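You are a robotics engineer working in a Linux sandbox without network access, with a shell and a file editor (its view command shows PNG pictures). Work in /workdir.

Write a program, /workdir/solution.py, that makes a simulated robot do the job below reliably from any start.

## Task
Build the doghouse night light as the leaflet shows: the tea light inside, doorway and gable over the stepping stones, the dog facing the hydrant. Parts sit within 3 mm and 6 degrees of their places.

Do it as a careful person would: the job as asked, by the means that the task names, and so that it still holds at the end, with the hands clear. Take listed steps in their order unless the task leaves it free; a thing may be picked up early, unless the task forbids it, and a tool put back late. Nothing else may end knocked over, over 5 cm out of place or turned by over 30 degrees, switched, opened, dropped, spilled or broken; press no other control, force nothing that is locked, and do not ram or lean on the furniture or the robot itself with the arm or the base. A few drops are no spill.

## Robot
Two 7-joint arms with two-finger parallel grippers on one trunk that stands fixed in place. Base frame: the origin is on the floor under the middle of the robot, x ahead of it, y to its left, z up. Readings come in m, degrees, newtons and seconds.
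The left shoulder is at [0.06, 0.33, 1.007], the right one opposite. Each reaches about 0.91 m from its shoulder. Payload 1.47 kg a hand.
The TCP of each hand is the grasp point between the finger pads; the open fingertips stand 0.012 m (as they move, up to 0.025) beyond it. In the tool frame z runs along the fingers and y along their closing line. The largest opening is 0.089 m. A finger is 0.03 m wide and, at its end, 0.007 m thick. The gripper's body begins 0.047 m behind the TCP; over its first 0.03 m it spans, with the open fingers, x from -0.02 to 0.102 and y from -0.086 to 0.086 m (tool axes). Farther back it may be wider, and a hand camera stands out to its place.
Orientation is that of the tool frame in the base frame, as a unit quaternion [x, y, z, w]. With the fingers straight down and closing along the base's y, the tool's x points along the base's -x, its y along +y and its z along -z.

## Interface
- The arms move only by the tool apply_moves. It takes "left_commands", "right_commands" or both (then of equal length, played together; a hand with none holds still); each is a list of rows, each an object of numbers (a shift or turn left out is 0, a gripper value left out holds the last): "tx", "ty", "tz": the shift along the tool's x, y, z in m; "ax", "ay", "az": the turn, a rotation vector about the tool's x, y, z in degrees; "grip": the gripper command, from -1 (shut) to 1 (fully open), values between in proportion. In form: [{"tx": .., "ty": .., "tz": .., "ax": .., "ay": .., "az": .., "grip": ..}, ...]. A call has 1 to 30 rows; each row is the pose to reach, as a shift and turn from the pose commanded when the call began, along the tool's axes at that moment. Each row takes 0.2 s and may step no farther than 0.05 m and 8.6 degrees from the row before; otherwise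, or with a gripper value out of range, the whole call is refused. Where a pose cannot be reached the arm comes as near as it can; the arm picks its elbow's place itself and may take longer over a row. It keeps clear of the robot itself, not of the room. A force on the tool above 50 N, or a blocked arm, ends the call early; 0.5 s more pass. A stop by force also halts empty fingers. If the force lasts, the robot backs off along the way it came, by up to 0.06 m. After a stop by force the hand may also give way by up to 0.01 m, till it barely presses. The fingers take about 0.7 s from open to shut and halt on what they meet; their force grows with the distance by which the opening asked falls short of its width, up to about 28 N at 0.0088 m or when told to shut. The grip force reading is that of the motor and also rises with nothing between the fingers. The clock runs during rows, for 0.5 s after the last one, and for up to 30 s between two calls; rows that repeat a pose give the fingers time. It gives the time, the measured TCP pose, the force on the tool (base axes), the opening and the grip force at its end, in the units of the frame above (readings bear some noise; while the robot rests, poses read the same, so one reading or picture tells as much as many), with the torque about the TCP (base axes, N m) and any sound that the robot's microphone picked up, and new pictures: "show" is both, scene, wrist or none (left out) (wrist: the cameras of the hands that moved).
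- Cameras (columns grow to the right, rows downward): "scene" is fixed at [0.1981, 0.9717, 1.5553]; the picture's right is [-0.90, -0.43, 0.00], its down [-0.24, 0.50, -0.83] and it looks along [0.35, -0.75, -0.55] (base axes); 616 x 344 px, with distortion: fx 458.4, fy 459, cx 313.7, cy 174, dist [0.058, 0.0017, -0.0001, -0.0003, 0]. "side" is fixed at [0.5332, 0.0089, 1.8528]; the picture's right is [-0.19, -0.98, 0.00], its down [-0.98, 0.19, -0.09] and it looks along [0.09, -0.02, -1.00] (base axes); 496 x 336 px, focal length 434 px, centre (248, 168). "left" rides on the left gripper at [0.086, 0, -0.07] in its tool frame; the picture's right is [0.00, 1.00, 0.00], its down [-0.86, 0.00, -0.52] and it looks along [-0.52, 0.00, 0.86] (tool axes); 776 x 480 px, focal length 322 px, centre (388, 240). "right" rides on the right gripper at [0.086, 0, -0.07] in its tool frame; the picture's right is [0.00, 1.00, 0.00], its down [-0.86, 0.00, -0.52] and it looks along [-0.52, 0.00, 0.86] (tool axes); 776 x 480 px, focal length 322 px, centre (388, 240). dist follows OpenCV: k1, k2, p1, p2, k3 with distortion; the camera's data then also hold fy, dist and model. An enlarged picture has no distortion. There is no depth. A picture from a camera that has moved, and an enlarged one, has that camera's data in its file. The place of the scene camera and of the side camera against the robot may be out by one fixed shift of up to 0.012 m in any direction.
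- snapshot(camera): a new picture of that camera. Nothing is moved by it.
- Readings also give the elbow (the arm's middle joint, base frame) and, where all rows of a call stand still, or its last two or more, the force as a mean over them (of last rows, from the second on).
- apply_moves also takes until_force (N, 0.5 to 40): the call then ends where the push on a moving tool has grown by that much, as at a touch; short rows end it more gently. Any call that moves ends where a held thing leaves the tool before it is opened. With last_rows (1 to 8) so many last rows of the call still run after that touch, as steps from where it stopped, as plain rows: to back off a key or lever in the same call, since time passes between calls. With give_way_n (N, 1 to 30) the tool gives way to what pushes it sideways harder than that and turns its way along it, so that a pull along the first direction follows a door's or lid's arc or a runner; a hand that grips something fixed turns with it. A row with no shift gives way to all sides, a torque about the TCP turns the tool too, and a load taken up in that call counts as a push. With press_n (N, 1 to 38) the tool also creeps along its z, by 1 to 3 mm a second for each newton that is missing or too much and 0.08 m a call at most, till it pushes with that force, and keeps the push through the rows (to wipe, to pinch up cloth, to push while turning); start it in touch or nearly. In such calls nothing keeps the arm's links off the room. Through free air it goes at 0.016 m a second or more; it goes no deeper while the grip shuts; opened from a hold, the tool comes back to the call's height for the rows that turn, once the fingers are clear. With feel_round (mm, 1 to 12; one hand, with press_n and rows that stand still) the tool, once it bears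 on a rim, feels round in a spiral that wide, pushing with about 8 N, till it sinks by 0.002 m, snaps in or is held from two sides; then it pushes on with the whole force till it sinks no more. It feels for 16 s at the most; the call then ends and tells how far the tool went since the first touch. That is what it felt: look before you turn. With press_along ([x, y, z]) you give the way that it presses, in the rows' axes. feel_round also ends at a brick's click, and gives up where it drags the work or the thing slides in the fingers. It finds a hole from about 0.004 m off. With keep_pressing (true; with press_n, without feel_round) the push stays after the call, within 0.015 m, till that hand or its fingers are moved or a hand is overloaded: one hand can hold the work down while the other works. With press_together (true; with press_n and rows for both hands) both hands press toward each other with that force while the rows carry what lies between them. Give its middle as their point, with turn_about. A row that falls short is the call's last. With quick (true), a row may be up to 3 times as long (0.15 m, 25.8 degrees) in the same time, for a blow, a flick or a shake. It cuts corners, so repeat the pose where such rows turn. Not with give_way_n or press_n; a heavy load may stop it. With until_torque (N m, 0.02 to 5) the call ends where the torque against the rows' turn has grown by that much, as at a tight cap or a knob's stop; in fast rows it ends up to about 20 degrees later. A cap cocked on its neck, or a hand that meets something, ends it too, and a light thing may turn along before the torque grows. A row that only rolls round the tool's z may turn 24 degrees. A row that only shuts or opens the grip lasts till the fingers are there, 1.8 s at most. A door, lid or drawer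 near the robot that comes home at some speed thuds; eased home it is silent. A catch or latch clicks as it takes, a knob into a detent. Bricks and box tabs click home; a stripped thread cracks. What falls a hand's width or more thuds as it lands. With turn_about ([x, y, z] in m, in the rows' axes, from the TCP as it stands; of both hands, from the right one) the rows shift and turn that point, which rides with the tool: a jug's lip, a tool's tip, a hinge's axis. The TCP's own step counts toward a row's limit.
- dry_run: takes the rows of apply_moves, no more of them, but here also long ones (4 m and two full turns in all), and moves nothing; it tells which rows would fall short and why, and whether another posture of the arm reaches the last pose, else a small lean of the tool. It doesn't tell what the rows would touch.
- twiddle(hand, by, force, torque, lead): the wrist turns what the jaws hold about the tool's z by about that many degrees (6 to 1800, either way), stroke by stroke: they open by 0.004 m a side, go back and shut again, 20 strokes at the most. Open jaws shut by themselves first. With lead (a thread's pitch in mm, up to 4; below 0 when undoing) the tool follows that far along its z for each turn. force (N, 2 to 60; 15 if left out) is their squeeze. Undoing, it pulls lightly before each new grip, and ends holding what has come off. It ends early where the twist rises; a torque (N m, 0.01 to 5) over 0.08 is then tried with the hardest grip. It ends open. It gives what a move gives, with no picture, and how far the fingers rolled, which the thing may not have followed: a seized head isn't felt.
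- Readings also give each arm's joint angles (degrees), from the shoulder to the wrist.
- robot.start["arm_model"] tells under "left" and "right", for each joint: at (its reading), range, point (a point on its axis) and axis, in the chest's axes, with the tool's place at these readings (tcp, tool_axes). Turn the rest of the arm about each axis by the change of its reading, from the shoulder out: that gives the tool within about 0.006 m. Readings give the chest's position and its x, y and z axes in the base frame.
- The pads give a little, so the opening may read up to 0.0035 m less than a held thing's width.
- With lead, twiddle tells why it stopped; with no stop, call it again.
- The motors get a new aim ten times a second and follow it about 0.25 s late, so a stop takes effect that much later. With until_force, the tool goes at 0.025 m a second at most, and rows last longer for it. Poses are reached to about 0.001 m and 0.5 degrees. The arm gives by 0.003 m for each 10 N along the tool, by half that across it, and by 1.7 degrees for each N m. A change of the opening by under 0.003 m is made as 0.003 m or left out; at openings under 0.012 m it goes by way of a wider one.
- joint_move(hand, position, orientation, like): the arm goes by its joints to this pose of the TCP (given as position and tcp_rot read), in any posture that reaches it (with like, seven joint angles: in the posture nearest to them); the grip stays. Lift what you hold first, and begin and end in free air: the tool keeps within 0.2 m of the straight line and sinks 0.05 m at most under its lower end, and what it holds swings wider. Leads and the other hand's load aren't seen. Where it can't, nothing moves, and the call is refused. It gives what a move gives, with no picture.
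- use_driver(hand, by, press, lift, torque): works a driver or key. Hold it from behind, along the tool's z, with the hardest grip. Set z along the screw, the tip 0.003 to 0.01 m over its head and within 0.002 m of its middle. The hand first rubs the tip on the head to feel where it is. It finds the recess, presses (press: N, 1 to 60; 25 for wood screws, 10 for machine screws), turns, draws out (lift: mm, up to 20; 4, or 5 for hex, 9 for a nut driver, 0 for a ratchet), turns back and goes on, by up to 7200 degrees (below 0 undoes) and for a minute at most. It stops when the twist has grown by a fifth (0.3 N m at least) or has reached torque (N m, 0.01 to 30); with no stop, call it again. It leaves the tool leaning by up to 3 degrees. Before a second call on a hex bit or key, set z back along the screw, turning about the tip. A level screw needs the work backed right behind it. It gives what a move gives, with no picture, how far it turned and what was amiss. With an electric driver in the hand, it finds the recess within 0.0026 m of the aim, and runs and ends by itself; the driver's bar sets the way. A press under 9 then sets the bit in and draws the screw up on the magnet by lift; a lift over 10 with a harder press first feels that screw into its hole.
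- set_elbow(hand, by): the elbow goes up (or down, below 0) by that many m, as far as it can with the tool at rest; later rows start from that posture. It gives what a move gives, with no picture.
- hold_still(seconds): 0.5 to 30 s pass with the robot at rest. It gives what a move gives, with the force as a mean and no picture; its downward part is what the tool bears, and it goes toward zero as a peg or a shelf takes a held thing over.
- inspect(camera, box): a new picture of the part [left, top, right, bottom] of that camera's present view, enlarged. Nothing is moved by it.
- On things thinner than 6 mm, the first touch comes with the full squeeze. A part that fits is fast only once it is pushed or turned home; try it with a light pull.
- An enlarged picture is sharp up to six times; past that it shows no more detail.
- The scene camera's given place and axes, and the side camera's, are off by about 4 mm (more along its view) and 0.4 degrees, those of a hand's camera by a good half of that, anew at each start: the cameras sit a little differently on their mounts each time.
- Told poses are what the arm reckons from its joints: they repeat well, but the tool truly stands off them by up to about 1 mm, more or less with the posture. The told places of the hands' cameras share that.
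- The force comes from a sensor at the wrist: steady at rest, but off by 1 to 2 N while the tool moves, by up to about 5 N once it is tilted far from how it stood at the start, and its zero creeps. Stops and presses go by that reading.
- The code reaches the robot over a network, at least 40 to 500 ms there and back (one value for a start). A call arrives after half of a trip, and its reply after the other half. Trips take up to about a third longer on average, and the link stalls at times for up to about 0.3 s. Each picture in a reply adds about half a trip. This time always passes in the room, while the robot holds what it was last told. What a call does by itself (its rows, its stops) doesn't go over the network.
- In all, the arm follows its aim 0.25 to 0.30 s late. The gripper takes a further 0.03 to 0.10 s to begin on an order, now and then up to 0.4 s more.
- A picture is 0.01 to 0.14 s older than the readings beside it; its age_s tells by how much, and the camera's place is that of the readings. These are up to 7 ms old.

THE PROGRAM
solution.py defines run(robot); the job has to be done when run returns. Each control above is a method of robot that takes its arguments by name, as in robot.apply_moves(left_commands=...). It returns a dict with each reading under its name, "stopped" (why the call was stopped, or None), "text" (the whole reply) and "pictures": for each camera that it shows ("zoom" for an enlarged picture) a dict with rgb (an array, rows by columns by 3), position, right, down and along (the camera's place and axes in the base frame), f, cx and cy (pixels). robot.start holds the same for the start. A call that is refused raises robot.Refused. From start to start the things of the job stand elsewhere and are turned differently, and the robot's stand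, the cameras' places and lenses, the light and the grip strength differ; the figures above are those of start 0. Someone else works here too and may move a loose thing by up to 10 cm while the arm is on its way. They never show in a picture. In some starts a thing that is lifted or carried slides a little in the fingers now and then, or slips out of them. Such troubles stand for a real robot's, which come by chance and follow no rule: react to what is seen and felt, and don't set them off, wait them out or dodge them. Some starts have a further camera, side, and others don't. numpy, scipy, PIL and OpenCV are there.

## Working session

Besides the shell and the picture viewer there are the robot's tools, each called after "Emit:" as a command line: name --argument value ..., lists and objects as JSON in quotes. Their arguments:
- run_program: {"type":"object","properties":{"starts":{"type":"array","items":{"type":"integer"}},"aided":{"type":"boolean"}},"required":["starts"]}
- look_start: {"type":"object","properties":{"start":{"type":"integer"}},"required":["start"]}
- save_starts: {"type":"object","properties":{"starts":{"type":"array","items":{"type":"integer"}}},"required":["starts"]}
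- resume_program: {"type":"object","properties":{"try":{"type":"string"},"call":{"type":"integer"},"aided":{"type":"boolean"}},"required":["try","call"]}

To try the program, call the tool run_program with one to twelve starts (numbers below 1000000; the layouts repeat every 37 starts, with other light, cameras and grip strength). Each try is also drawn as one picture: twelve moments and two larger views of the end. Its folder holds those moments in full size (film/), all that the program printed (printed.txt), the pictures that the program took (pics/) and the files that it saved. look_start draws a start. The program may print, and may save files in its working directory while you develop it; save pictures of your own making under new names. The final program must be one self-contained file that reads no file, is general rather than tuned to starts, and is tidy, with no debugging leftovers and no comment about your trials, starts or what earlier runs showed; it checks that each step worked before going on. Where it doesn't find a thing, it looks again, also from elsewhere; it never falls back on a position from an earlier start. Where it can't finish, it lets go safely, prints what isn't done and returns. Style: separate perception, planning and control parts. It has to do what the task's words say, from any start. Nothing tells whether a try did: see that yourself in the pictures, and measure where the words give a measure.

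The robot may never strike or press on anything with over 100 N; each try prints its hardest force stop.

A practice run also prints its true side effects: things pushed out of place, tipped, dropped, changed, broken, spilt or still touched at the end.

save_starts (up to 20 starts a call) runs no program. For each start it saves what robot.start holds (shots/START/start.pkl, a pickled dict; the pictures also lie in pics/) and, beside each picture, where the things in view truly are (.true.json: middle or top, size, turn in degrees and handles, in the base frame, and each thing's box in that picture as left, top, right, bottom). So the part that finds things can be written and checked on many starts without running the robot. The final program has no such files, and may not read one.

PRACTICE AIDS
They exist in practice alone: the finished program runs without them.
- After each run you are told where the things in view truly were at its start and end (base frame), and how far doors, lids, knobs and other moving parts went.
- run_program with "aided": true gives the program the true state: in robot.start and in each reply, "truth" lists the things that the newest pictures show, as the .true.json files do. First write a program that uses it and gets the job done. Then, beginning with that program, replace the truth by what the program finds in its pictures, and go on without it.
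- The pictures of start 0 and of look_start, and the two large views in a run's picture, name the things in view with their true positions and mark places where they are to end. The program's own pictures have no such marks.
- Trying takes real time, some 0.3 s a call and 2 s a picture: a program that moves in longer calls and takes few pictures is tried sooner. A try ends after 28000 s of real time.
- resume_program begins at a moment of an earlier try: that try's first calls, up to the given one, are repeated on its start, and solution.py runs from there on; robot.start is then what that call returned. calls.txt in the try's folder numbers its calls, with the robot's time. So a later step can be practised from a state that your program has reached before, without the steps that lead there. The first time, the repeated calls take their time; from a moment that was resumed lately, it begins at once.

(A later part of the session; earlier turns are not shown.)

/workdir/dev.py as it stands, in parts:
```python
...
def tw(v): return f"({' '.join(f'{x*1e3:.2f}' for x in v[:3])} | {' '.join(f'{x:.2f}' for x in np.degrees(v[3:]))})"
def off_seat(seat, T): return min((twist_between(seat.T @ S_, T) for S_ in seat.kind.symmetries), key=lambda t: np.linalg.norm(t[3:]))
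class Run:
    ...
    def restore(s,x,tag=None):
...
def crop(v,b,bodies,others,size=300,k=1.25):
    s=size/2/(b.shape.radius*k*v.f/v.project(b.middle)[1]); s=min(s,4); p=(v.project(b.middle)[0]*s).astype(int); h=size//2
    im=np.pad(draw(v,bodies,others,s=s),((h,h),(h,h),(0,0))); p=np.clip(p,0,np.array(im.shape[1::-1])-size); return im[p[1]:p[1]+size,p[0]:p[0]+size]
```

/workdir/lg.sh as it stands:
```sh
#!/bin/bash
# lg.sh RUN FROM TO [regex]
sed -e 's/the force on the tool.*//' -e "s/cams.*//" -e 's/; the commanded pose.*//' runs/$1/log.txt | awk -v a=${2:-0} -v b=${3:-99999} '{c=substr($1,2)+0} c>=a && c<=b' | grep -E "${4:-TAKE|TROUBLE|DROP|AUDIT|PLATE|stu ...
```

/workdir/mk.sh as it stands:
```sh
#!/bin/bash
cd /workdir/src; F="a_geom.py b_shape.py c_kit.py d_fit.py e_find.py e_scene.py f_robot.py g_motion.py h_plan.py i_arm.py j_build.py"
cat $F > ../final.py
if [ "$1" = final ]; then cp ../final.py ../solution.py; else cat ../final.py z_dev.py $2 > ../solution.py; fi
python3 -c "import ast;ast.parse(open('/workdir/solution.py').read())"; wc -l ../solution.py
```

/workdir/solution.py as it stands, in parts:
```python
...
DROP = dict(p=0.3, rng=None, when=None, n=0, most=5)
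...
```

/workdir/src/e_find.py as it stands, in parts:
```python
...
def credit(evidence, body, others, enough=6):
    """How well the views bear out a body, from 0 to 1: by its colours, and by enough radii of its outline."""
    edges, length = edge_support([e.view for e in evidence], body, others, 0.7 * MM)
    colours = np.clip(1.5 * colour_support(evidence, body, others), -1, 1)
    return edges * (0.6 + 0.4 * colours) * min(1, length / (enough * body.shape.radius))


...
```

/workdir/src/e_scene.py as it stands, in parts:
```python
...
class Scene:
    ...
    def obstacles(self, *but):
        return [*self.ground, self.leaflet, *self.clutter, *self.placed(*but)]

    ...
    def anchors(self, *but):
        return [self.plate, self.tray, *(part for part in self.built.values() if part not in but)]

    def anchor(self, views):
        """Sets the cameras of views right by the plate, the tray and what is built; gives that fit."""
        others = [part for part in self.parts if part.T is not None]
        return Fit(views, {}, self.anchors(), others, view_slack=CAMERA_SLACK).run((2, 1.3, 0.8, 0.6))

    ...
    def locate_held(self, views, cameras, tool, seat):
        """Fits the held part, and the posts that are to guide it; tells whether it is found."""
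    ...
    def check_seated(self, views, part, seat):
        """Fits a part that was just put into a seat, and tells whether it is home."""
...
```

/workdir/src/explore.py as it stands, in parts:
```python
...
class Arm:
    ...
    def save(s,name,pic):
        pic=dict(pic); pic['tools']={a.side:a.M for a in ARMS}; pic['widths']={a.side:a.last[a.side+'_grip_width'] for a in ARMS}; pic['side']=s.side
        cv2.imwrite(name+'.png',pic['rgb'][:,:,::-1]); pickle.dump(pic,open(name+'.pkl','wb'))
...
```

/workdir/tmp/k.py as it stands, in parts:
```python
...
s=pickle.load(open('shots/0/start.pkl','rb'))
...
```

```bash
cd /workdir && export OMP_NUM_THREADS=1 && cat > tmp/hv.py <<'E'
exec(open('/workdir/dev.py').read())
from PIL import Image
import sys
ims=[]
for a in sys.argv[1:]:
    name,call=a.split(':')[:2]; r=Run(name); x=next(s for s in r.snaps if s['call']==int(call) and s['tag'] in('locate_held','check_seated')); sc,views,args=r.restore(x)
    if x['tag']=='locate_held':
        p=sc.held; cams=sc.anchor(views); sc.locate_held(views,cams,args[1],args[2]); seat=args[2]
    else:
        p,seat=args; sc.check_seated(views,p,seat)
    print(a,tw(off_seat(seat,p.T)),sc.credit(views,p))
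    for v in views: ims.append(crop(v,p,[p,*sc.anchors(p)],sc.obstacles(p),size=480,k=1.5)[:,:,::-1])
while len(ims)%4: ims.append(ims[0]*0)
Image.fromarray(np.vstack([np.hstack(ims[i:i+4]) for i in range(0,len(ims),4)])).save('tmp/o.png')
E
W=170 ./lg.sh 016_start22 215 275 '.'; python3 tmp/hv.py 016_start17:686 016_start17:716 016_start17:738 016_start17:755
```

```text
[215 577s] AUDIT 3 of 7 unbuilt [] 2.3s
[215 577s] search 0s []
[215 577s] TAKE window wall left at [-2, -34, 33] w5 lean 30/60 cost 9.4 -> rack [90, 245, -18]
[216 585s]    cmd left 1 {} open 18.9 gf 0.0 F [ 0.8  0.5 -0.9] None
[219 593s]   review [('window wall', '(0.00 0.00 0.00 | 0.00 0.00 0.00) 0.34')] cam (-0.22 0.41 -0.62 | 0.11 0.05 -0.03)
[219 593s]   confirm window wall (0.17 -0.16 0.01 | -0.16 0.20 -0.18)
[222 599s]    cmd left 1 {} open 5.1 gf 26.9 F [-0.2 -1.2  1. ] None
[227 622s]    sweep right off 3.8mm 0.2deg dq 10 [  46.   48.    8.   72.  -66.   31. -100.]
[227 622s] DROP window wall at [689. 300. 818.]
[228 623s]    cmd left 1 {} open 19.8 gf 0.1 F [ 1.5  0.8 -1.8] None
[229 624s]    cmd left 1 {} open 5.1 gf 26.9 F [ 1.6  0.7 -1.8] None
[231 624s]   held True d (-0.15 0.86 31.96 | 0.62 0.01 0.42) credit 0.92 
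[233 630s]    cmd left 13 {'until_force': 5.0} False F [ 1.4  0.6 -0.9] stopped in row 8 (left hand): 
[236 640s]    sweep right off 0.5mm 0.3deg dq 41 [ 15.  75.  40.  43.  24.  43. -12.]
[238 640s]   held True d (0.08 -0.02 -0.22 | -0.26 0.60 -0.09) credit 0.95 
[240 646s]    cmd left 13 {'until_force': 6.0} False F [ 1.2  0.6 -0.6] stopped in row 9 (left hand): 
[244 653s]   held True d (0.23 -0.82 0.63 | 2.08 0.17 -0.76) credit 0.78 
[247 655s]   held True d (-0.25 0.41 -0.11 | -2.25 -0.92 0.93) credit 0.94 
[250 658s]   held True d (0.44 -0.10 -0.34 | -0.13 0.30 -0.11) credit 0.93 
[252 663s]    cmd left 13 {'until_force': 7.0} False F [ 1.5  0.5 -1. ] stopped in row 10 (left hand): 
[257 673s]   held True d (0.21 -0.18 -0.46 | 0.49 -0.01 0.19) credit 0.92 
[259 678s]    cmd left 13 {'until_force': 8.0} False F [ 1.4  0.8 -0.8] stopped in row 9 (left hand): 
[263 685s]   held True d (-0.17 -0.05 0.07 | -0.10 -0.31 0.01) credit 0.95 
[265 690s]    cmd left 13 {'until_force': 9.0} False F [ 0.9  1.  -1. ] stopped in row 10 (left hand): 
[268 692s]   held True d (0.06 0.26 -0.10 | 0.05 0.03 0.00) credit 0.95 
[270 697s]    cmd left 13 {'until_force': 10.0} False F [ 1.1  0.5 -1.4] stopped in row 10 (left hand): 
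[271 699s] TROUBLE it does not go in
[271 699s] RECOVER
[271 699s] SET DOWN window wall
016_start17:686 (-2.52 1.38 78.36 | 0.17 -0.27 0.42) 0.5457937790088909
016_start17:716 (-1.65 -0.86 81.22 | 0.10 -0.03 -0.08) 0.917859898715709
016_start17:738 (-1.24 -0.04 27.59 | -0.26 0.31 -0.07) 0.9127323564831137
016_start17:755 (0.47 -0.78 28.27 | -0.11 -0.17 0.02) 0.8994646062229894
```

View /workdir/tmp/o.png

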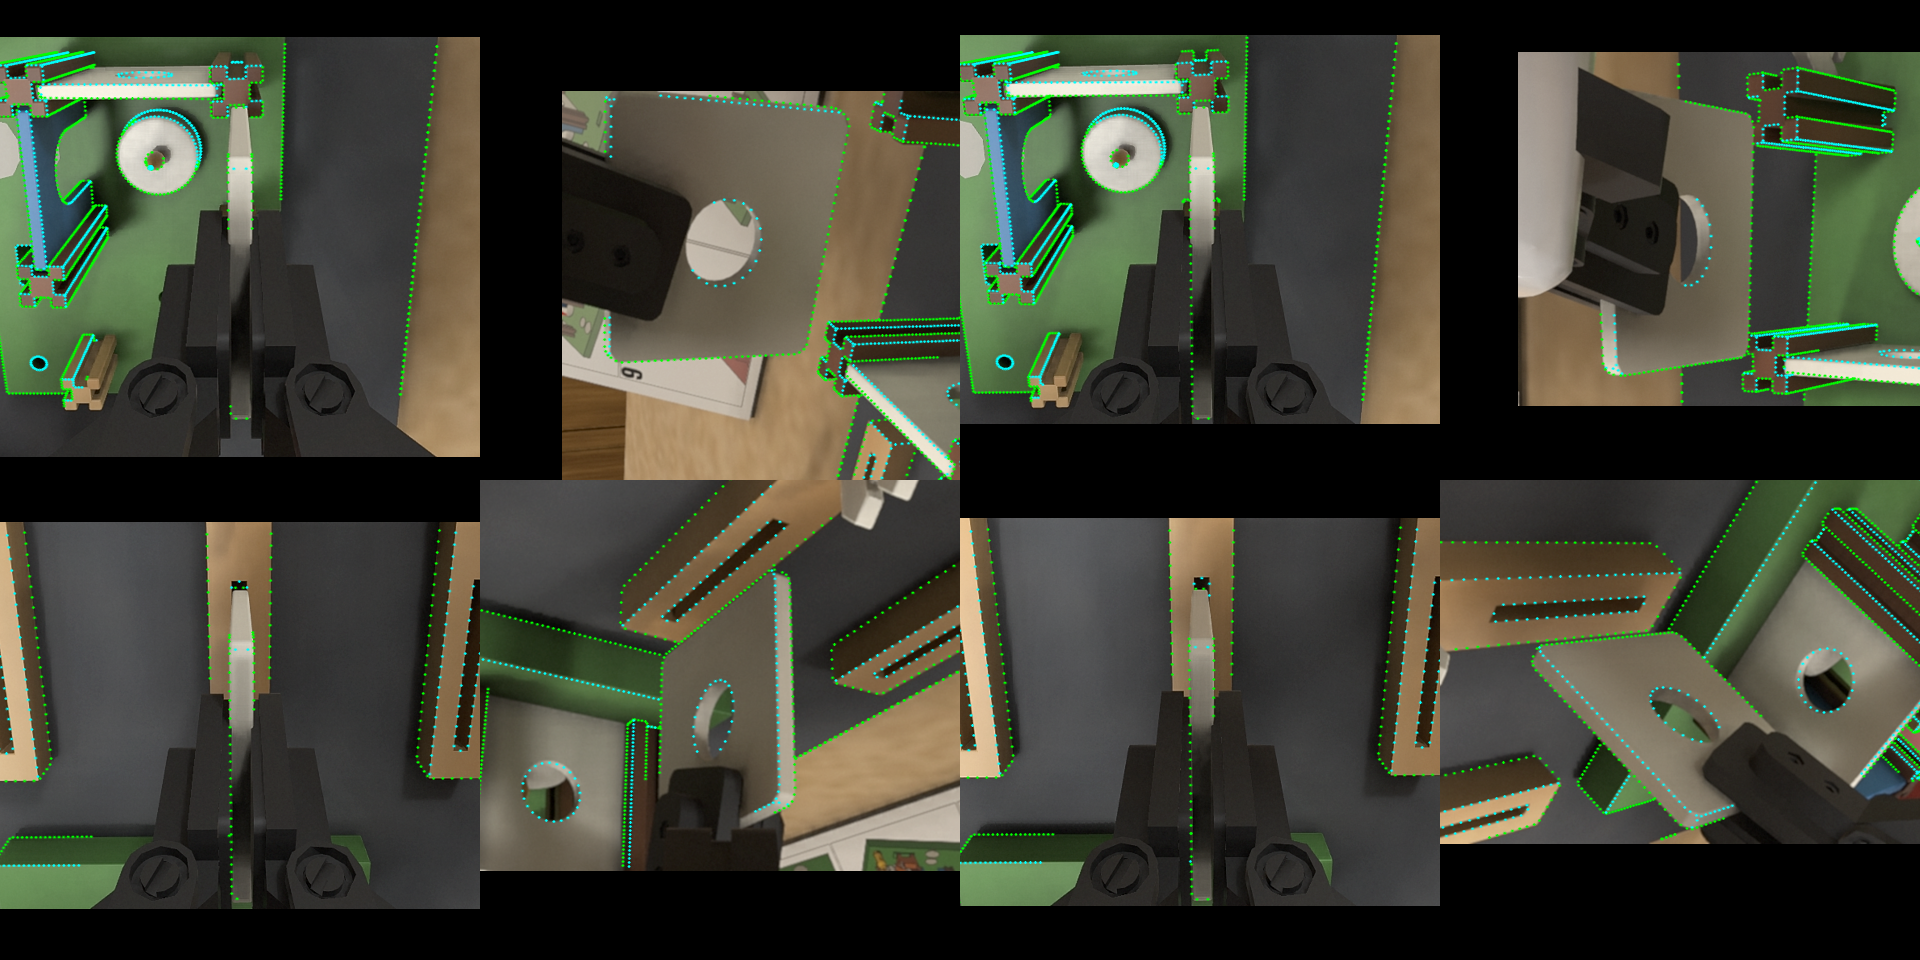

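```bash
cd /workdir && export OMP_NUM_THREADS=1 && W=170 ./lg.sh 016_start8 370 392 '.'; W=170 ./lg.sh 016_start8 760 800 '.';  W=170 ./lg.sh 016_start21 355 425 '.'; python3 tmp/hv.py 016_start8:388 016_start8:782
```

```text
[370 971s] AUDIT 3 of 8 unbuilt [] 2.2s
[370 971s] search 0s []
[370 971s]    plan 21s True
[370 971s] TAKE window wall left at [-2, -34, 33] w5 lean 15/15 cost 3.6 -> rack [5, 150, -18]
[371 995s]    cmd left 1 {} open 18.8 gf 0.0 F [-0.2 -0.9 -0.5] None
[373 1000s]   review [('doorway wall', '(0.06 0.06 0.02 | 0.01 0.03 -0.01) 0.87')] cam (-0.36 -0.47 0.31 | -0.12 0.03 -0.04)
[373 1000s]   confirm window wall (0.06 0.32 0.14 | -0.70 -0.03 1.07)
[376 1006s]    cmd left 1 {} open 5.2 gf 26.6 F [-0.2 -0.6  0. ] None
[382 1026s]   held True d (2.27 1.36 -0.57 | 0.57 -0.75 0.52) credit 0.80 
[384 1032s]    cmd left 13 {'until_force': 5.0} False F [-0.7 -2.4  3.5] None
[385 1034s]    cmd left 1 {} open 18.8 gf 0.1 F [-0.1 -0.7 -0.1] None
[388 1037s]   seated False arm said (-0.01 0.36 0.60 | 0.13 0.13 0.04) seen (-0.92 1.93 2.39 | 1.70 0.54 -0.33) credit 0.77
[388 1037s] TROUBLE it does not sit right
[388 1037s] RECOVER
[391 1045s]    sweep left off 1.4mm 0.1deg dq 40 [ 20. -35. -32. 136. -23.  61.  19.]
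[391 1045s]    park left
[760 2034s]    sweep left off 1.7mm 0.5deg dq 21 [ 34.  12.  20. 119. -77.  43. -70.]
[762 2034s]   held True d (-0.93 -0.15 0.25 | -1.15 -0.67 0.00) credit 0.59 
[764 2041s]    cmd right 13 {'until_force': 5.0} False F [ 0.2 -1.2 -0.8] stopped in row 13 (right hand): 
[765 2042s]    cmd right 1 {} open 47.6 gf 0.0 F [ 0.4 -1.4 -1.1] None
[768 2045s]   seated True arm said (-0.11 0.02 0.30 | -0.14 -0.02 -0.07) seen (1.09 1.09 0.08 | 1.54 -1.10 -1.02) credit 0.64
[768 2045s] TAKE dog left at [145, 250, -8] w14 lean 15/15 cost 4.7 -> seat [-75, -60, 0]
[769 2052s]    sweep right off 2.3mm 0.4deg dq 5 [-15. -30.  -5. 138.  -3.  57.   3.]
[769 2052s]    park right
[771 2058s]   review [('dog', '(-0.11 -0.20 0.28 | -0.61 -1.30 -0.10) 0.74')] cam (0.83 0.08 0.75 | -0.14 -0.02 -0.18)
[771 2058s]   confirm dog (-0.54 -0.10 0.86 | -1.41 -1.52 -0.80)
[774 2064s]    cmd left 1 {} open 13.9 gf 27.9 F [ 0.  -0.6 -0.3] None
[776 2072s]    sweep left off 1.7mm 0.4deg dq 7 [ 40.  43.   6.  76. -16.  73. -39.]
[776 2072s]    aim None 3.5s
[776 2072s]    aim None 3.5s
[777 2072s]   held True d (1.97 1.00 -0.18 | -0.03 0.79 0.23) credit 0.57 
[779 2086s]    cmd left 13 {'until_force': 5.0} False F [ 0.3 -1.7  0.4] stopped in row 13 (left hand): 
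[780 2087s]    cmd left 1 {} open 28.1 gf 0.1 F [-0.1 -1.1 -0.5] None
[782 2090s]   seated False arm said (1.09 -0.10 0.77 | 0.02 -0.51 0.09) seen (1.58 -0.28 2.19 | 0.21 -0.21 -0.14) credit 0.80
[782 2090s] TROUBLE it does not sit right
[782 2090s] RECOVER
[785 2100s]    park left
[786 2105s]    sweep right off 0.8mm 0.3deg dq 36 [ 24.  20.  34. 119. -64.  65.  11.]
[787 2105s] study dog 2 [-75, -63, 12] tilt 1 moved 2.9 0deg credit 0.69
[788 2112s]    sweep right off 0.9mm 0.5deg dq 32 [ 20.  16.  30.  96. -32.  71.  48.]
[792 2122s]    sweep right off 0.6mm 0.1deg dq 38 [ 29.  15.  37. 116. -64.  72.  -2.]
[793 2122s] AUDIT 3 of 18 unbuilt [] 3.3s
[793 2122s] search 0s []
[793 2122s] TAKE hydrant right at [95, -158, 5] w21 lean 0/0 cost 8.5 -> seat [-75, -120, 0]
[794 2129s]    cmd right 1 {} open 34.5 gf 0.0 F [ 0.5 -0.7 -1.3] None
[795 2134s]    sweep right off 1.6mm 0.3deg dq 23 [  0.  47.  24.  73. -19.  64.  -9.]
[796 2134s]   review [('hydrant', 'GONE')] cam (0.70 0.02 0.21 | 0.13 -0.19 -0.13)
[796 2134s] TROUBLE something is not where it was
[796 2134s] RECOVER
[797 2139s]    sweep right off 0.9mm 0.3deg dq 54 [-52.  15.  55. 103.  16.  55. -93.]
[799 2143s]    sweep right off 0.3mm 0.4deg dq 41 [-46.  50.  43.  69.  20.  79. -69.]
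[355 950s]    sweep left off 0.4mm 0.4deg dq 32 [ 33.  47. -33.  63.  -3.  82.   6.]
[356 950s] search 1s [('picket fence', ([34, 198, -18], 90, np.float64(0.87)))]
[360 965s] study picket fence 2 [34, 198, -18] tilt 90 moved 0.1 0deg credit 0.92
[366 984s] AUDIT 3 of 13 unbuilt [] 3.3s
[366 984s] search 0s []
[366 984s] TAKE picket fence left at [34, 198, -18] w65 lean 0/0 cost 11.5 -> mat [-58, -341, -18]
[367 996s]    park right
[368 998s]    cmd left 1 {} open 79.7 gf 0.0 F [-0.2 -0.3 -0.4] None
[370 1003s]   review [('picket fence', '(0.01 0.02 0.05 | -0.10 -0.02 0.03) 0.95')] cam (0.43 -0.84 -0.08 | -0.10 -0.07 0.07)
[370 1003s]   confirm picket fence (0.07 0.12 0.19 | -0.42 -0.02 0.12)
[373 1011s]    cmd left 1 {} open 0.0 gf 20.1 F [-0.5 -0.7  9.6] None
[374 1013s]    cmd left 1 {} open 78.8 gf 0.1 F [ 0.1 -0.2 -0.2] None
[375 1015s] TROUBLE the jaws did not close on it
[375 1015s] RECOVER
[379 1026s] study picket fence 2 [38, 191, -18] tilt 90 moved 8.2 1deg credit 0.70
[380 1033s]    sweep right off 2.3mm 0.3deg dq 2 [ 36.   4.  -1. 119.  20.  32. -12.]
[385 1050s]    sweep right off 1.8mm 0.6deg dq 8 [16. 36. -7. 82. 55. 79. 11.]
[386 1050s] AUDIT 3 of 13 unbuilt [] 4.0s
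[386 1050s] search 0s []
[386 1050s] TAKE picket fence left at [38, 191, -18] w65 lean 0/0 cost 11.1 -> mat [-58, -340, -18]
[387 1063s]    sweep right off 3.3mm 0.3deg dq 21 [  1. -31. -18. 138. -12.  57.  10.]
[387 1063s]    park right
[389 1068s]   review [('picket fence', '(-0.01 -0.14 0.11 | 0.04 0.06 0.14) 0.70')] cam (0.35 -0.85 -0.28 | -0.11 -0.08 0.06)
[389 1068s]   confirm picket fence (0.02 -0.28 0.30 | 0.29 0.13 0.24)
[392 1075s]    cmd left 1 {} open 0.0 gf 19.1 F [-0.6  0.2  4.7] None
[393 1077s]    cmd left 1 {} open 79.7 gf 0.1 F [-0.1 -0.3 -0.3] None
[394 1079s] TROUBLE the jaws did not close on it
[394 1079s] RECOVER
[398 1088s] study picket fence 2 LOST
[404 1104s] search 1s [('picket fence', ([57, 266, -17], 91, np.float64(0.86)))]
[408 1117s] study picket fence 2 [57, 265, -17] tilt 90 moved 0.2 1deg credit 0.90
[409 1124s]    sweep left off 1.8mm 0.6deg dq 11 [ 17.   0.  -9. 115.  24.  58. -32.]
[414 1135s] AUDIT 3 of 13 unbuilt [] 3.4s
[414 1135s] search 0s []
[414 1135s] TAKE picket fence left at [57, 265, -17] w65 lean 0/0 cost 12.7 -> mat [-58, -341, -18]
[416 1148s]   review [('picket fence', '(0.01 0.02 0.16 | -0.41 -0.04 0.05) 0.95')] cam (0.26 -0.66 0.34 | -0.17 -0.02 0.06)
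[416 1148s]   confirm picket fence (0.09 0.34 0.38 | -1.05 -0.07 0.12)
[419 1155s]    cmd left 1 {} open 64.8 gf 25.3 F [ 0.  -0.2 -0.4] None
[421 1163s] DROP picket fence at [ 569. -136.  879.]
[422 1165s]    cmd left 1 {} open 79.2 gf 0.1 F [ 0.1 -0.2 -0.5] None
[423 1167s]    cmd left 1 {} open 0.0 gf 20.7 F [ 0.  -0.2 -0.5] None
[423 1167s]    sweep left off 123.6mm 0.5deg dq 12 [42. 53.  1. 50. -2. 77. 42.]
[424 1170s] TROUBLE the left arm was stopped on its way: the held thing left the tool (practice)
[424 1170s] RECOVER
[425 1176s]    sweep left off 2.2mm 0.4deg dq 23 [  3. -30. -19. 137. -12.  58.  10.]
[425 1176s]    park left
016_start8:388 (-0.92 1.93 2.39 | 1.70 0.54 -0.33) 0.7681835686303214
016_start8:782 (1.58 -0.28 2.19 | 0.21 -0.21 -0.14) 0.7957667047128502
```

View /workdir/tmp/o.png

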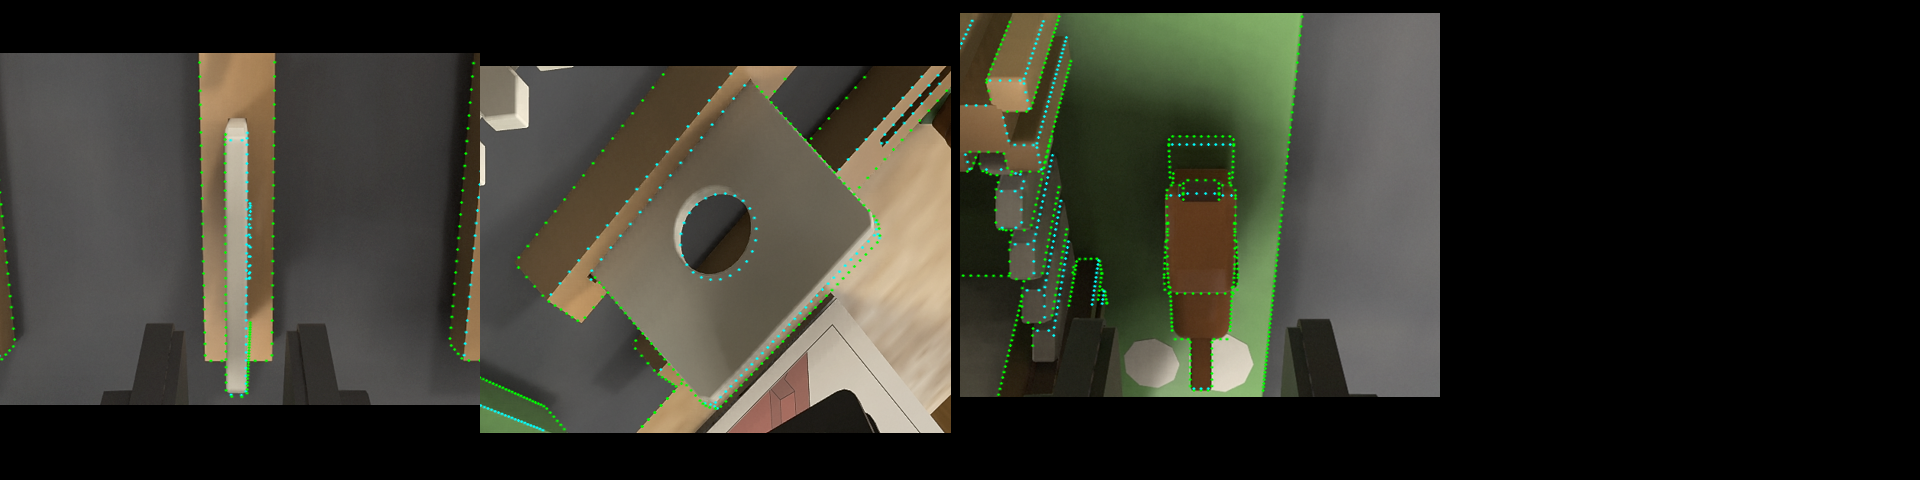

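```bash
cd /workdir && ./mk.sh && grep -c "DROP" solution.py; python3 -c "import ast;ast.parse(open('/workdir/solution.py').read())"
```

```text
2807 ../solution.py
0
```

Emit:
run_program --starts '[20,17,18,24,26,27,29,32,33,34,35,36]'

```text
start 20: the program ran to its end; ended at 1535 s after 495 calls; force stops 0; side effects: none; picture: runs/017_start20/film.png
truly, at the start (base frame, m): house post middle [0.695, -0.14, 0.794], turned -90.0 degrees; house post middle [0.695, -0.19, 0.794], turned -90.0 degrees; house post middle [0.695, -0.24, 0.794], turned -90.0 degrees; house post middle [0.695, -0.29, 0.794], turned -90.0 degrees; fence post middle [0.698, -0.042, 0.776], turned -154.0 degrees; fence post middle [0.727, -0.449, 0.765], turned 61.0 degrees; window wall middle [0.69, 0.205, 0.785], turned -90.0 degrees; window wall middle [0.69, 0.3, 0.785], turned -90.0 degrees; window wall middle [0.69, 0.395, 0.785], turned -90.0 degrees; doorway wall middle [0.605, 0.205, 0.785], turned -90.0 degrees; picket fence middle [0.605, 0.3, 0.77], turned -90.0 degrees; picket fence middle [0.605, 0.395, 0.77], turned -90.0 degrees; picket fence middle [0.515, 0.205, 0.77], turned -90.0 degrees; wooden dog middle [0.417, 0.279, 0.764], turned 158.0 degrees; bone sign middle [0.515, 0.395, 0.772], turned -90.0 degrees; doghouse roof middle [0.783, -0.317, 0.772], turned -172.0 degrees
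truly, at the end (base frame, m): house post middle [0.635, 0.095, 0.797], turned -90.0 degrees; house post middle [0.56, 0.095, 0.797], turned 0.0 degrees; house post middle [0.636, 0.02, 0.797], turned -90.0 degrees; house post middle [0.56, 0.02, 0.797], turned -90.0 degrees; fence post middle [0.636, -0.055, 0.782], turned -180.0 degrees; fence post middle [0.56, -0.055, 0.782], turned 91.0 degrees; window wall middle [0.635, 0.058, 0.803], turned -90.0 degrees; window wall middle [0.597, 0.095, 0.803], turned -1.0 degrees; window wall middle [0.598, 0.02, 0.803], turned 180.0 degrees; doorway wall middle [0.56, 0.058, 0.803], turned -90.0 degrees; picket fence middle [0.56, -0.017, 0.788], turned -90.0 degrees; picket fence middle [0.599, -0.055, 0.788], turned 179.0 degrees; picket fence middle [0.635, -0.018, 0.788], turned -90.0 degrees; wooden dog middle [0.526, -0.008, 0.784], turned -91.0 degrees; bone sign middle [0.598, 0.057, 0.894], turned -90.0 degrees; doghouse roof middle [0.597, 0.058, 0.86], turned -90.0 degrees
Setback: the jaws did not close on it
Setback: the jaws did not close on it
Setback: no roof can be brought to its place
The doghouse is built.
robot time 1534s, 495 calls

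start 17: the simulator could not run this start; take another

start 18: the program ran to its end; ended at 1292 s after 433 calls; force stops 0; side effects: none; picture: runs/017_start18/film.png
truly, at the start (base frame, m): house post middle [0.745, -0.19, 0.794], turned -90.0 degrees; house post middle [0.745, -0.24, 0.794], turned -90.0 degrees; house post middle [0.745, -0.29, 0.794], turned -90.0 degrees; house post middle [0.745, -0.34, 0.794], turned -90.0 degrees; fence post middle [0.551, -0.396, 0.776], turned -174.0 degrees; fence post middle [0.793, -0.459, 0.765], turned 10.0 degrees; window wall middle [0.74, 0.155, 0.785], turned -90.0 degrees; window wall middle [0.74, 0.25, 0.785], turned -90.0 degrees; window wall middle [0.74, 0.345, 0.785], turned -90.0 degrees; doorway wall middle [0.655, 0.155, 0.785], turned -90.0 degrees; picket fence middle [0.655, 0.25, 0.77], turned -90.0 degrees; picket fence middle [0.655, 0.345, 0.77], turned -90.0 degrees; picket fence middle [0.565, 0.155, 0.77], turned -90.0 degrees; wooden dog middle [0.49, 0.237, 0.775], turned -133.0 degrees; bone sign middle [0.565, 0.345, 0.772], turned -90.0 degrees; doghouse roof middle [0.571, -0.209, 0.781], turned 175.0 degrees
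truly, at the end (base frame, m): house post middle [0.685, 0.045, 0.797], turned -90.0 degrees; house post middle [0.61, 0.045, 0.797], turned -90.0 degrees; house post middle [0.685, -0.031, 0.797], turned -90.0 degrees; house post middle [0.61, -0.03, 0.797], turned -90.0 degrees; fence post middle [0.685, -0.105, 0.782], turned -178.0 degrees; fence post middle [0.61, -0.105, 0.782], turned 89.0 degrees; window wall middle [0.685, 0.006, 0.803], turned -90.0 degrees; window wall middle [0.648, 0.045, 0.804], turned 0.0 degrees; window wall middle [0.648, -0.03, 0.803], turned 179.0 degrees; doorway wall middle [0.61, 0.008, 0.803], turned -91.0 degrees; picket fence middle [0.61, -0.068, 0.788], turned -90.0 degrees; picket fence middle [0.648, -0.106, 0.788], turned 180.0 degrees; picket fence middle [0.685, -0.068, 0.788], turned -91.0 degrees; wooden dog middle [0.575, -0.058, 0.784], turned -90.0 degrees; bone sign middle [0.648, 0.008, 0.894], turned -90.0 degrees; doghouse roof middle [0.648, 0.008, 0.86], turned -90.0 degrees
The doghouse is built.
robot time 1291s, 433 calls

start 24: the program ran to its end; ended at 1247 s after 456 calls; force stops 0; side effects: none; picture: runs/017_start24/film.png
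truly, at the start (base frame, m): house post middle [0.695, -0.24, 0.794], turned -90.0 degrees; house post middle [0.695, -0.29, 0.794], turned -90.0 degrees; house post middle [0.695, -0.34, 0.794], turned -90.0 degrees; house post middle [0.695, -0.39, 0.794], turned -90.0 degrees; fence post middle [0.632, -0.516, 0.776], turned -13.0 degrees; fence post middle [0.749, -0.264, 0.765], turned 15.0 degrees; window wall middle [0.69, 0.105, 0.785], turned -90.0 degrees; window wall middle [0.69, 0.2, 0.785], turned -90.0 degrees; window wall middle [0.69, 0.295, 0.785], turned -90.0 degrees; doorway wall middle [0.605, 0.105, 0.785], turned -90.0 degrees; picket fence middle [0.605, 0.2, 0.77], turned -90.0 degrees; picket fence middle [0.605, 0.295, 0.77], turned -90.0 degrees; picket fence middle [0.515, 0.105, 0.77], turned -90.0 degrees; wooden dog middle [0.458, -0.035, 0.775], turned -89.0 degrees; bone sign middle [0.515, 0.295, 0.772], turned -90.0 degrees; doghouse roof middle [0.488, -0.308, 0.781], turned -38.0 degrees
truly, at the end (base frame, m): house post middle [0.635, -0.005, 0.797], turned -90.0 degrees; house post middle [0.56, -0.005, 0.797], turned -90.0 degrees; house post middle [0.635, -0.08, 0.797], turned -90.0 degrees; house post middle [0.56, -0.08, 0.797], turned -90.0 degrees; fence post middle [0.635, -0.155, 0.782], turned 1.0 degrees; fence post middle [0.56, -0.155, 0.782], turned 0.0 degrees; window wall middle [0.635, -0.042, 0.803], turned -90.0 degrees; window wall middle [0.597, -0.005, 0.803], turned 0.0 degrees; window wall middle [0.597, -0.08, 0.803], turned -180.0 degrees; doorway wall middle [0.56, -0.043, 0.803], turned -90.0 degrees; picket fence middle [0.56, -0.118, 0.788], turned -89.0 degrees; picket fence middle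 [0.597, -0.156, 0.788], turned 180.0 degrees; picket fence middle [0.635, -0.117, 0.788], turned -90.0 degrees; wooden dog middle [0.525, -0.107, 0.784], turned -90.0 degrees; bone sign middle [0.597, -0.042, 0.894], turned -89.0 degrees; doghouse roof middle [0.597, -0.042, 0.86], turned -89.0 degrees
Setback: something is not where it was
The doghouse is built.
robot time 1247s, 456 calls

start 26: the simulator could not run this start; take another

start 27: the simulator could not run this start; take another

start 29: the program ran to its end; ended at 1145 s after 419 calls; force stops 0; side effects: none; picture: runs/017_start29/film.png
truly, at the start (base frame, m): house post middle [0.745, -0.19, 0.794], turned -90.0 degrees; house post middle [0.745, -0.24, 0.794], turned -90.0 degrees; house post middle [0.745, -0.29, 0.794], turned -90.0 degrees; house post middle [0.745, -0.34, 0.794], turned -90.0 degrees; fence post middle [0.689, -0.451, 0.776], turned 9.0 degrees; fence post middle [0.525, -0.432, 0.776], turned -4.0 degrees; window wall middle [0.74, 0.155, 0.785], turned -90.0 degrees; window wall middle [0.74, 0.25, 0.785], turned -90.0 degrees; window wall middle [0.74, 0.345, 0.785], turned -90.0 degrees; doorway wall middle [0.655, 0.155, 0.785], turned -90.0 degrees; picket fence middle [0.655, 0.25, 0.77], turned -90.0 degrees; picket fence middle [0.655, 0.345, 0.77], turned -90.0 degrees; picket fence middle [0.565, 0.155, 0.77], turned -90.0 degrees; wooden dog middle [0.49, 0.011, 0.775], turned -7.0 degrees; bone sign middle [0.565, 0.345, 0.772], turned -90.0 degrees; doghouse roof middle [0.524, -0.24, 0.781], turned -156.0 degrees
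truly, at the end (base frame, m): house post middle [0.685, 0.045, 0.797], turned -90.0 degrees; house post middle [0.61, 0.045, 0.797], turned -91.0 degrees; house post middle [0.685, -0.03, 0.797], turned -90.0 degrees; house post middle [0.61, -0.03, 0.797], turned -90.0 degrees; fence post middle [0.685, -0.105, 0.782], turned 0.0 degrees; fence post middle [0.61, -0.105, 0.782], turned 0.0 degrees; window wall middle [0.685, 0.008, 0.803], turned -90.0 degrees; window wall middle [0.648, 0.044, 0.803], turned 0.0 degrees; window wall middle [0.648, -0.03, 0.803], turned -180.0 degrees; doorway wall middle [0.61, 0.008, 0.803], turned -90.0 degrees; picket fence middle [0.61, -0.067, 0.788], turned -90.0 degrees; picket fence middle [0.647, -0.105, 0.788], turned 180.0 degrees; picket fence middle [0.685, -0.067, 0.788], turned -90.0 degrees; wooden dog middle [0.575, -0.057, 0.784], turned -90.0 degrees; bone sign middle [0.648, 0.008, 0.894], turned -90.0 degrees; doghouse roof middle [0.648, 0.007, 0.86], turned 90.0 degrees
The doghouse is built.
robot time 1145s, 419 calls

start 32: the simulator could not run this start; take another

start 33: the simulator could not run this start; take another

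start 34: the simulator could not run this start; take another

start 35: the simulator could not run this start; take another

start 36: the simulator could not run this start; take another
```

```bash
cd /workdir && ls && wc -l src/*.py && cat mk.sh && ls runs | tail -20
```

```text
data
dev.py
ed.py
final.py
lg.sh
lib0.py
mk.sh
mos.py
pics
replay.py
runs
shots
solution.py
src
src_bak1
src_bak2
src_bak3
src_bak4
start0
stitch.py
sv.py
tmp
tools.py
    94 src/a_geom.py
   176 src/b_shape.py
   273 src/c_kit.py
   204 src/d_fit.py
   378 src/e_find.py
   283 src/e_scene.py
    54 src/explore.py
   134 src/f_robot.py
   170 src/g_motion.py
   358 src/h_plan.py
   256 src/i_arm.py
   363 src/j_build.py
    54 src/kin.py
   118 src/z_dev.py
    20 src/z_drop.py
  2935 total
#!/bin/bash
cd /workdir/src; F="a_geom.py b_shape.py c_kit.py d_fit.py e_find.py e_scene.py f_robot.py g_motion.py h_plan.py i_arm.py j_build.py"
cat $F > ../final.py
if [ "$1" = final ]; then cp ../final.py ../solution.py; else cat ../final.py z_dev.py $2 > ../solution.py; fi
python3 -c "import ast;ast.parse(open('/workdir/solution.py').read())"; wc -l ../solution.py
016_start10
016_start17
016_start18
016_start20
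016_start21
016_start22
016_start23
016_start8
017_start17
017_start18
017_start20
017_start24
017_start26
017_start27
017_start29
017_start32
017_start33
017_start34
017_start35
017_start36
```

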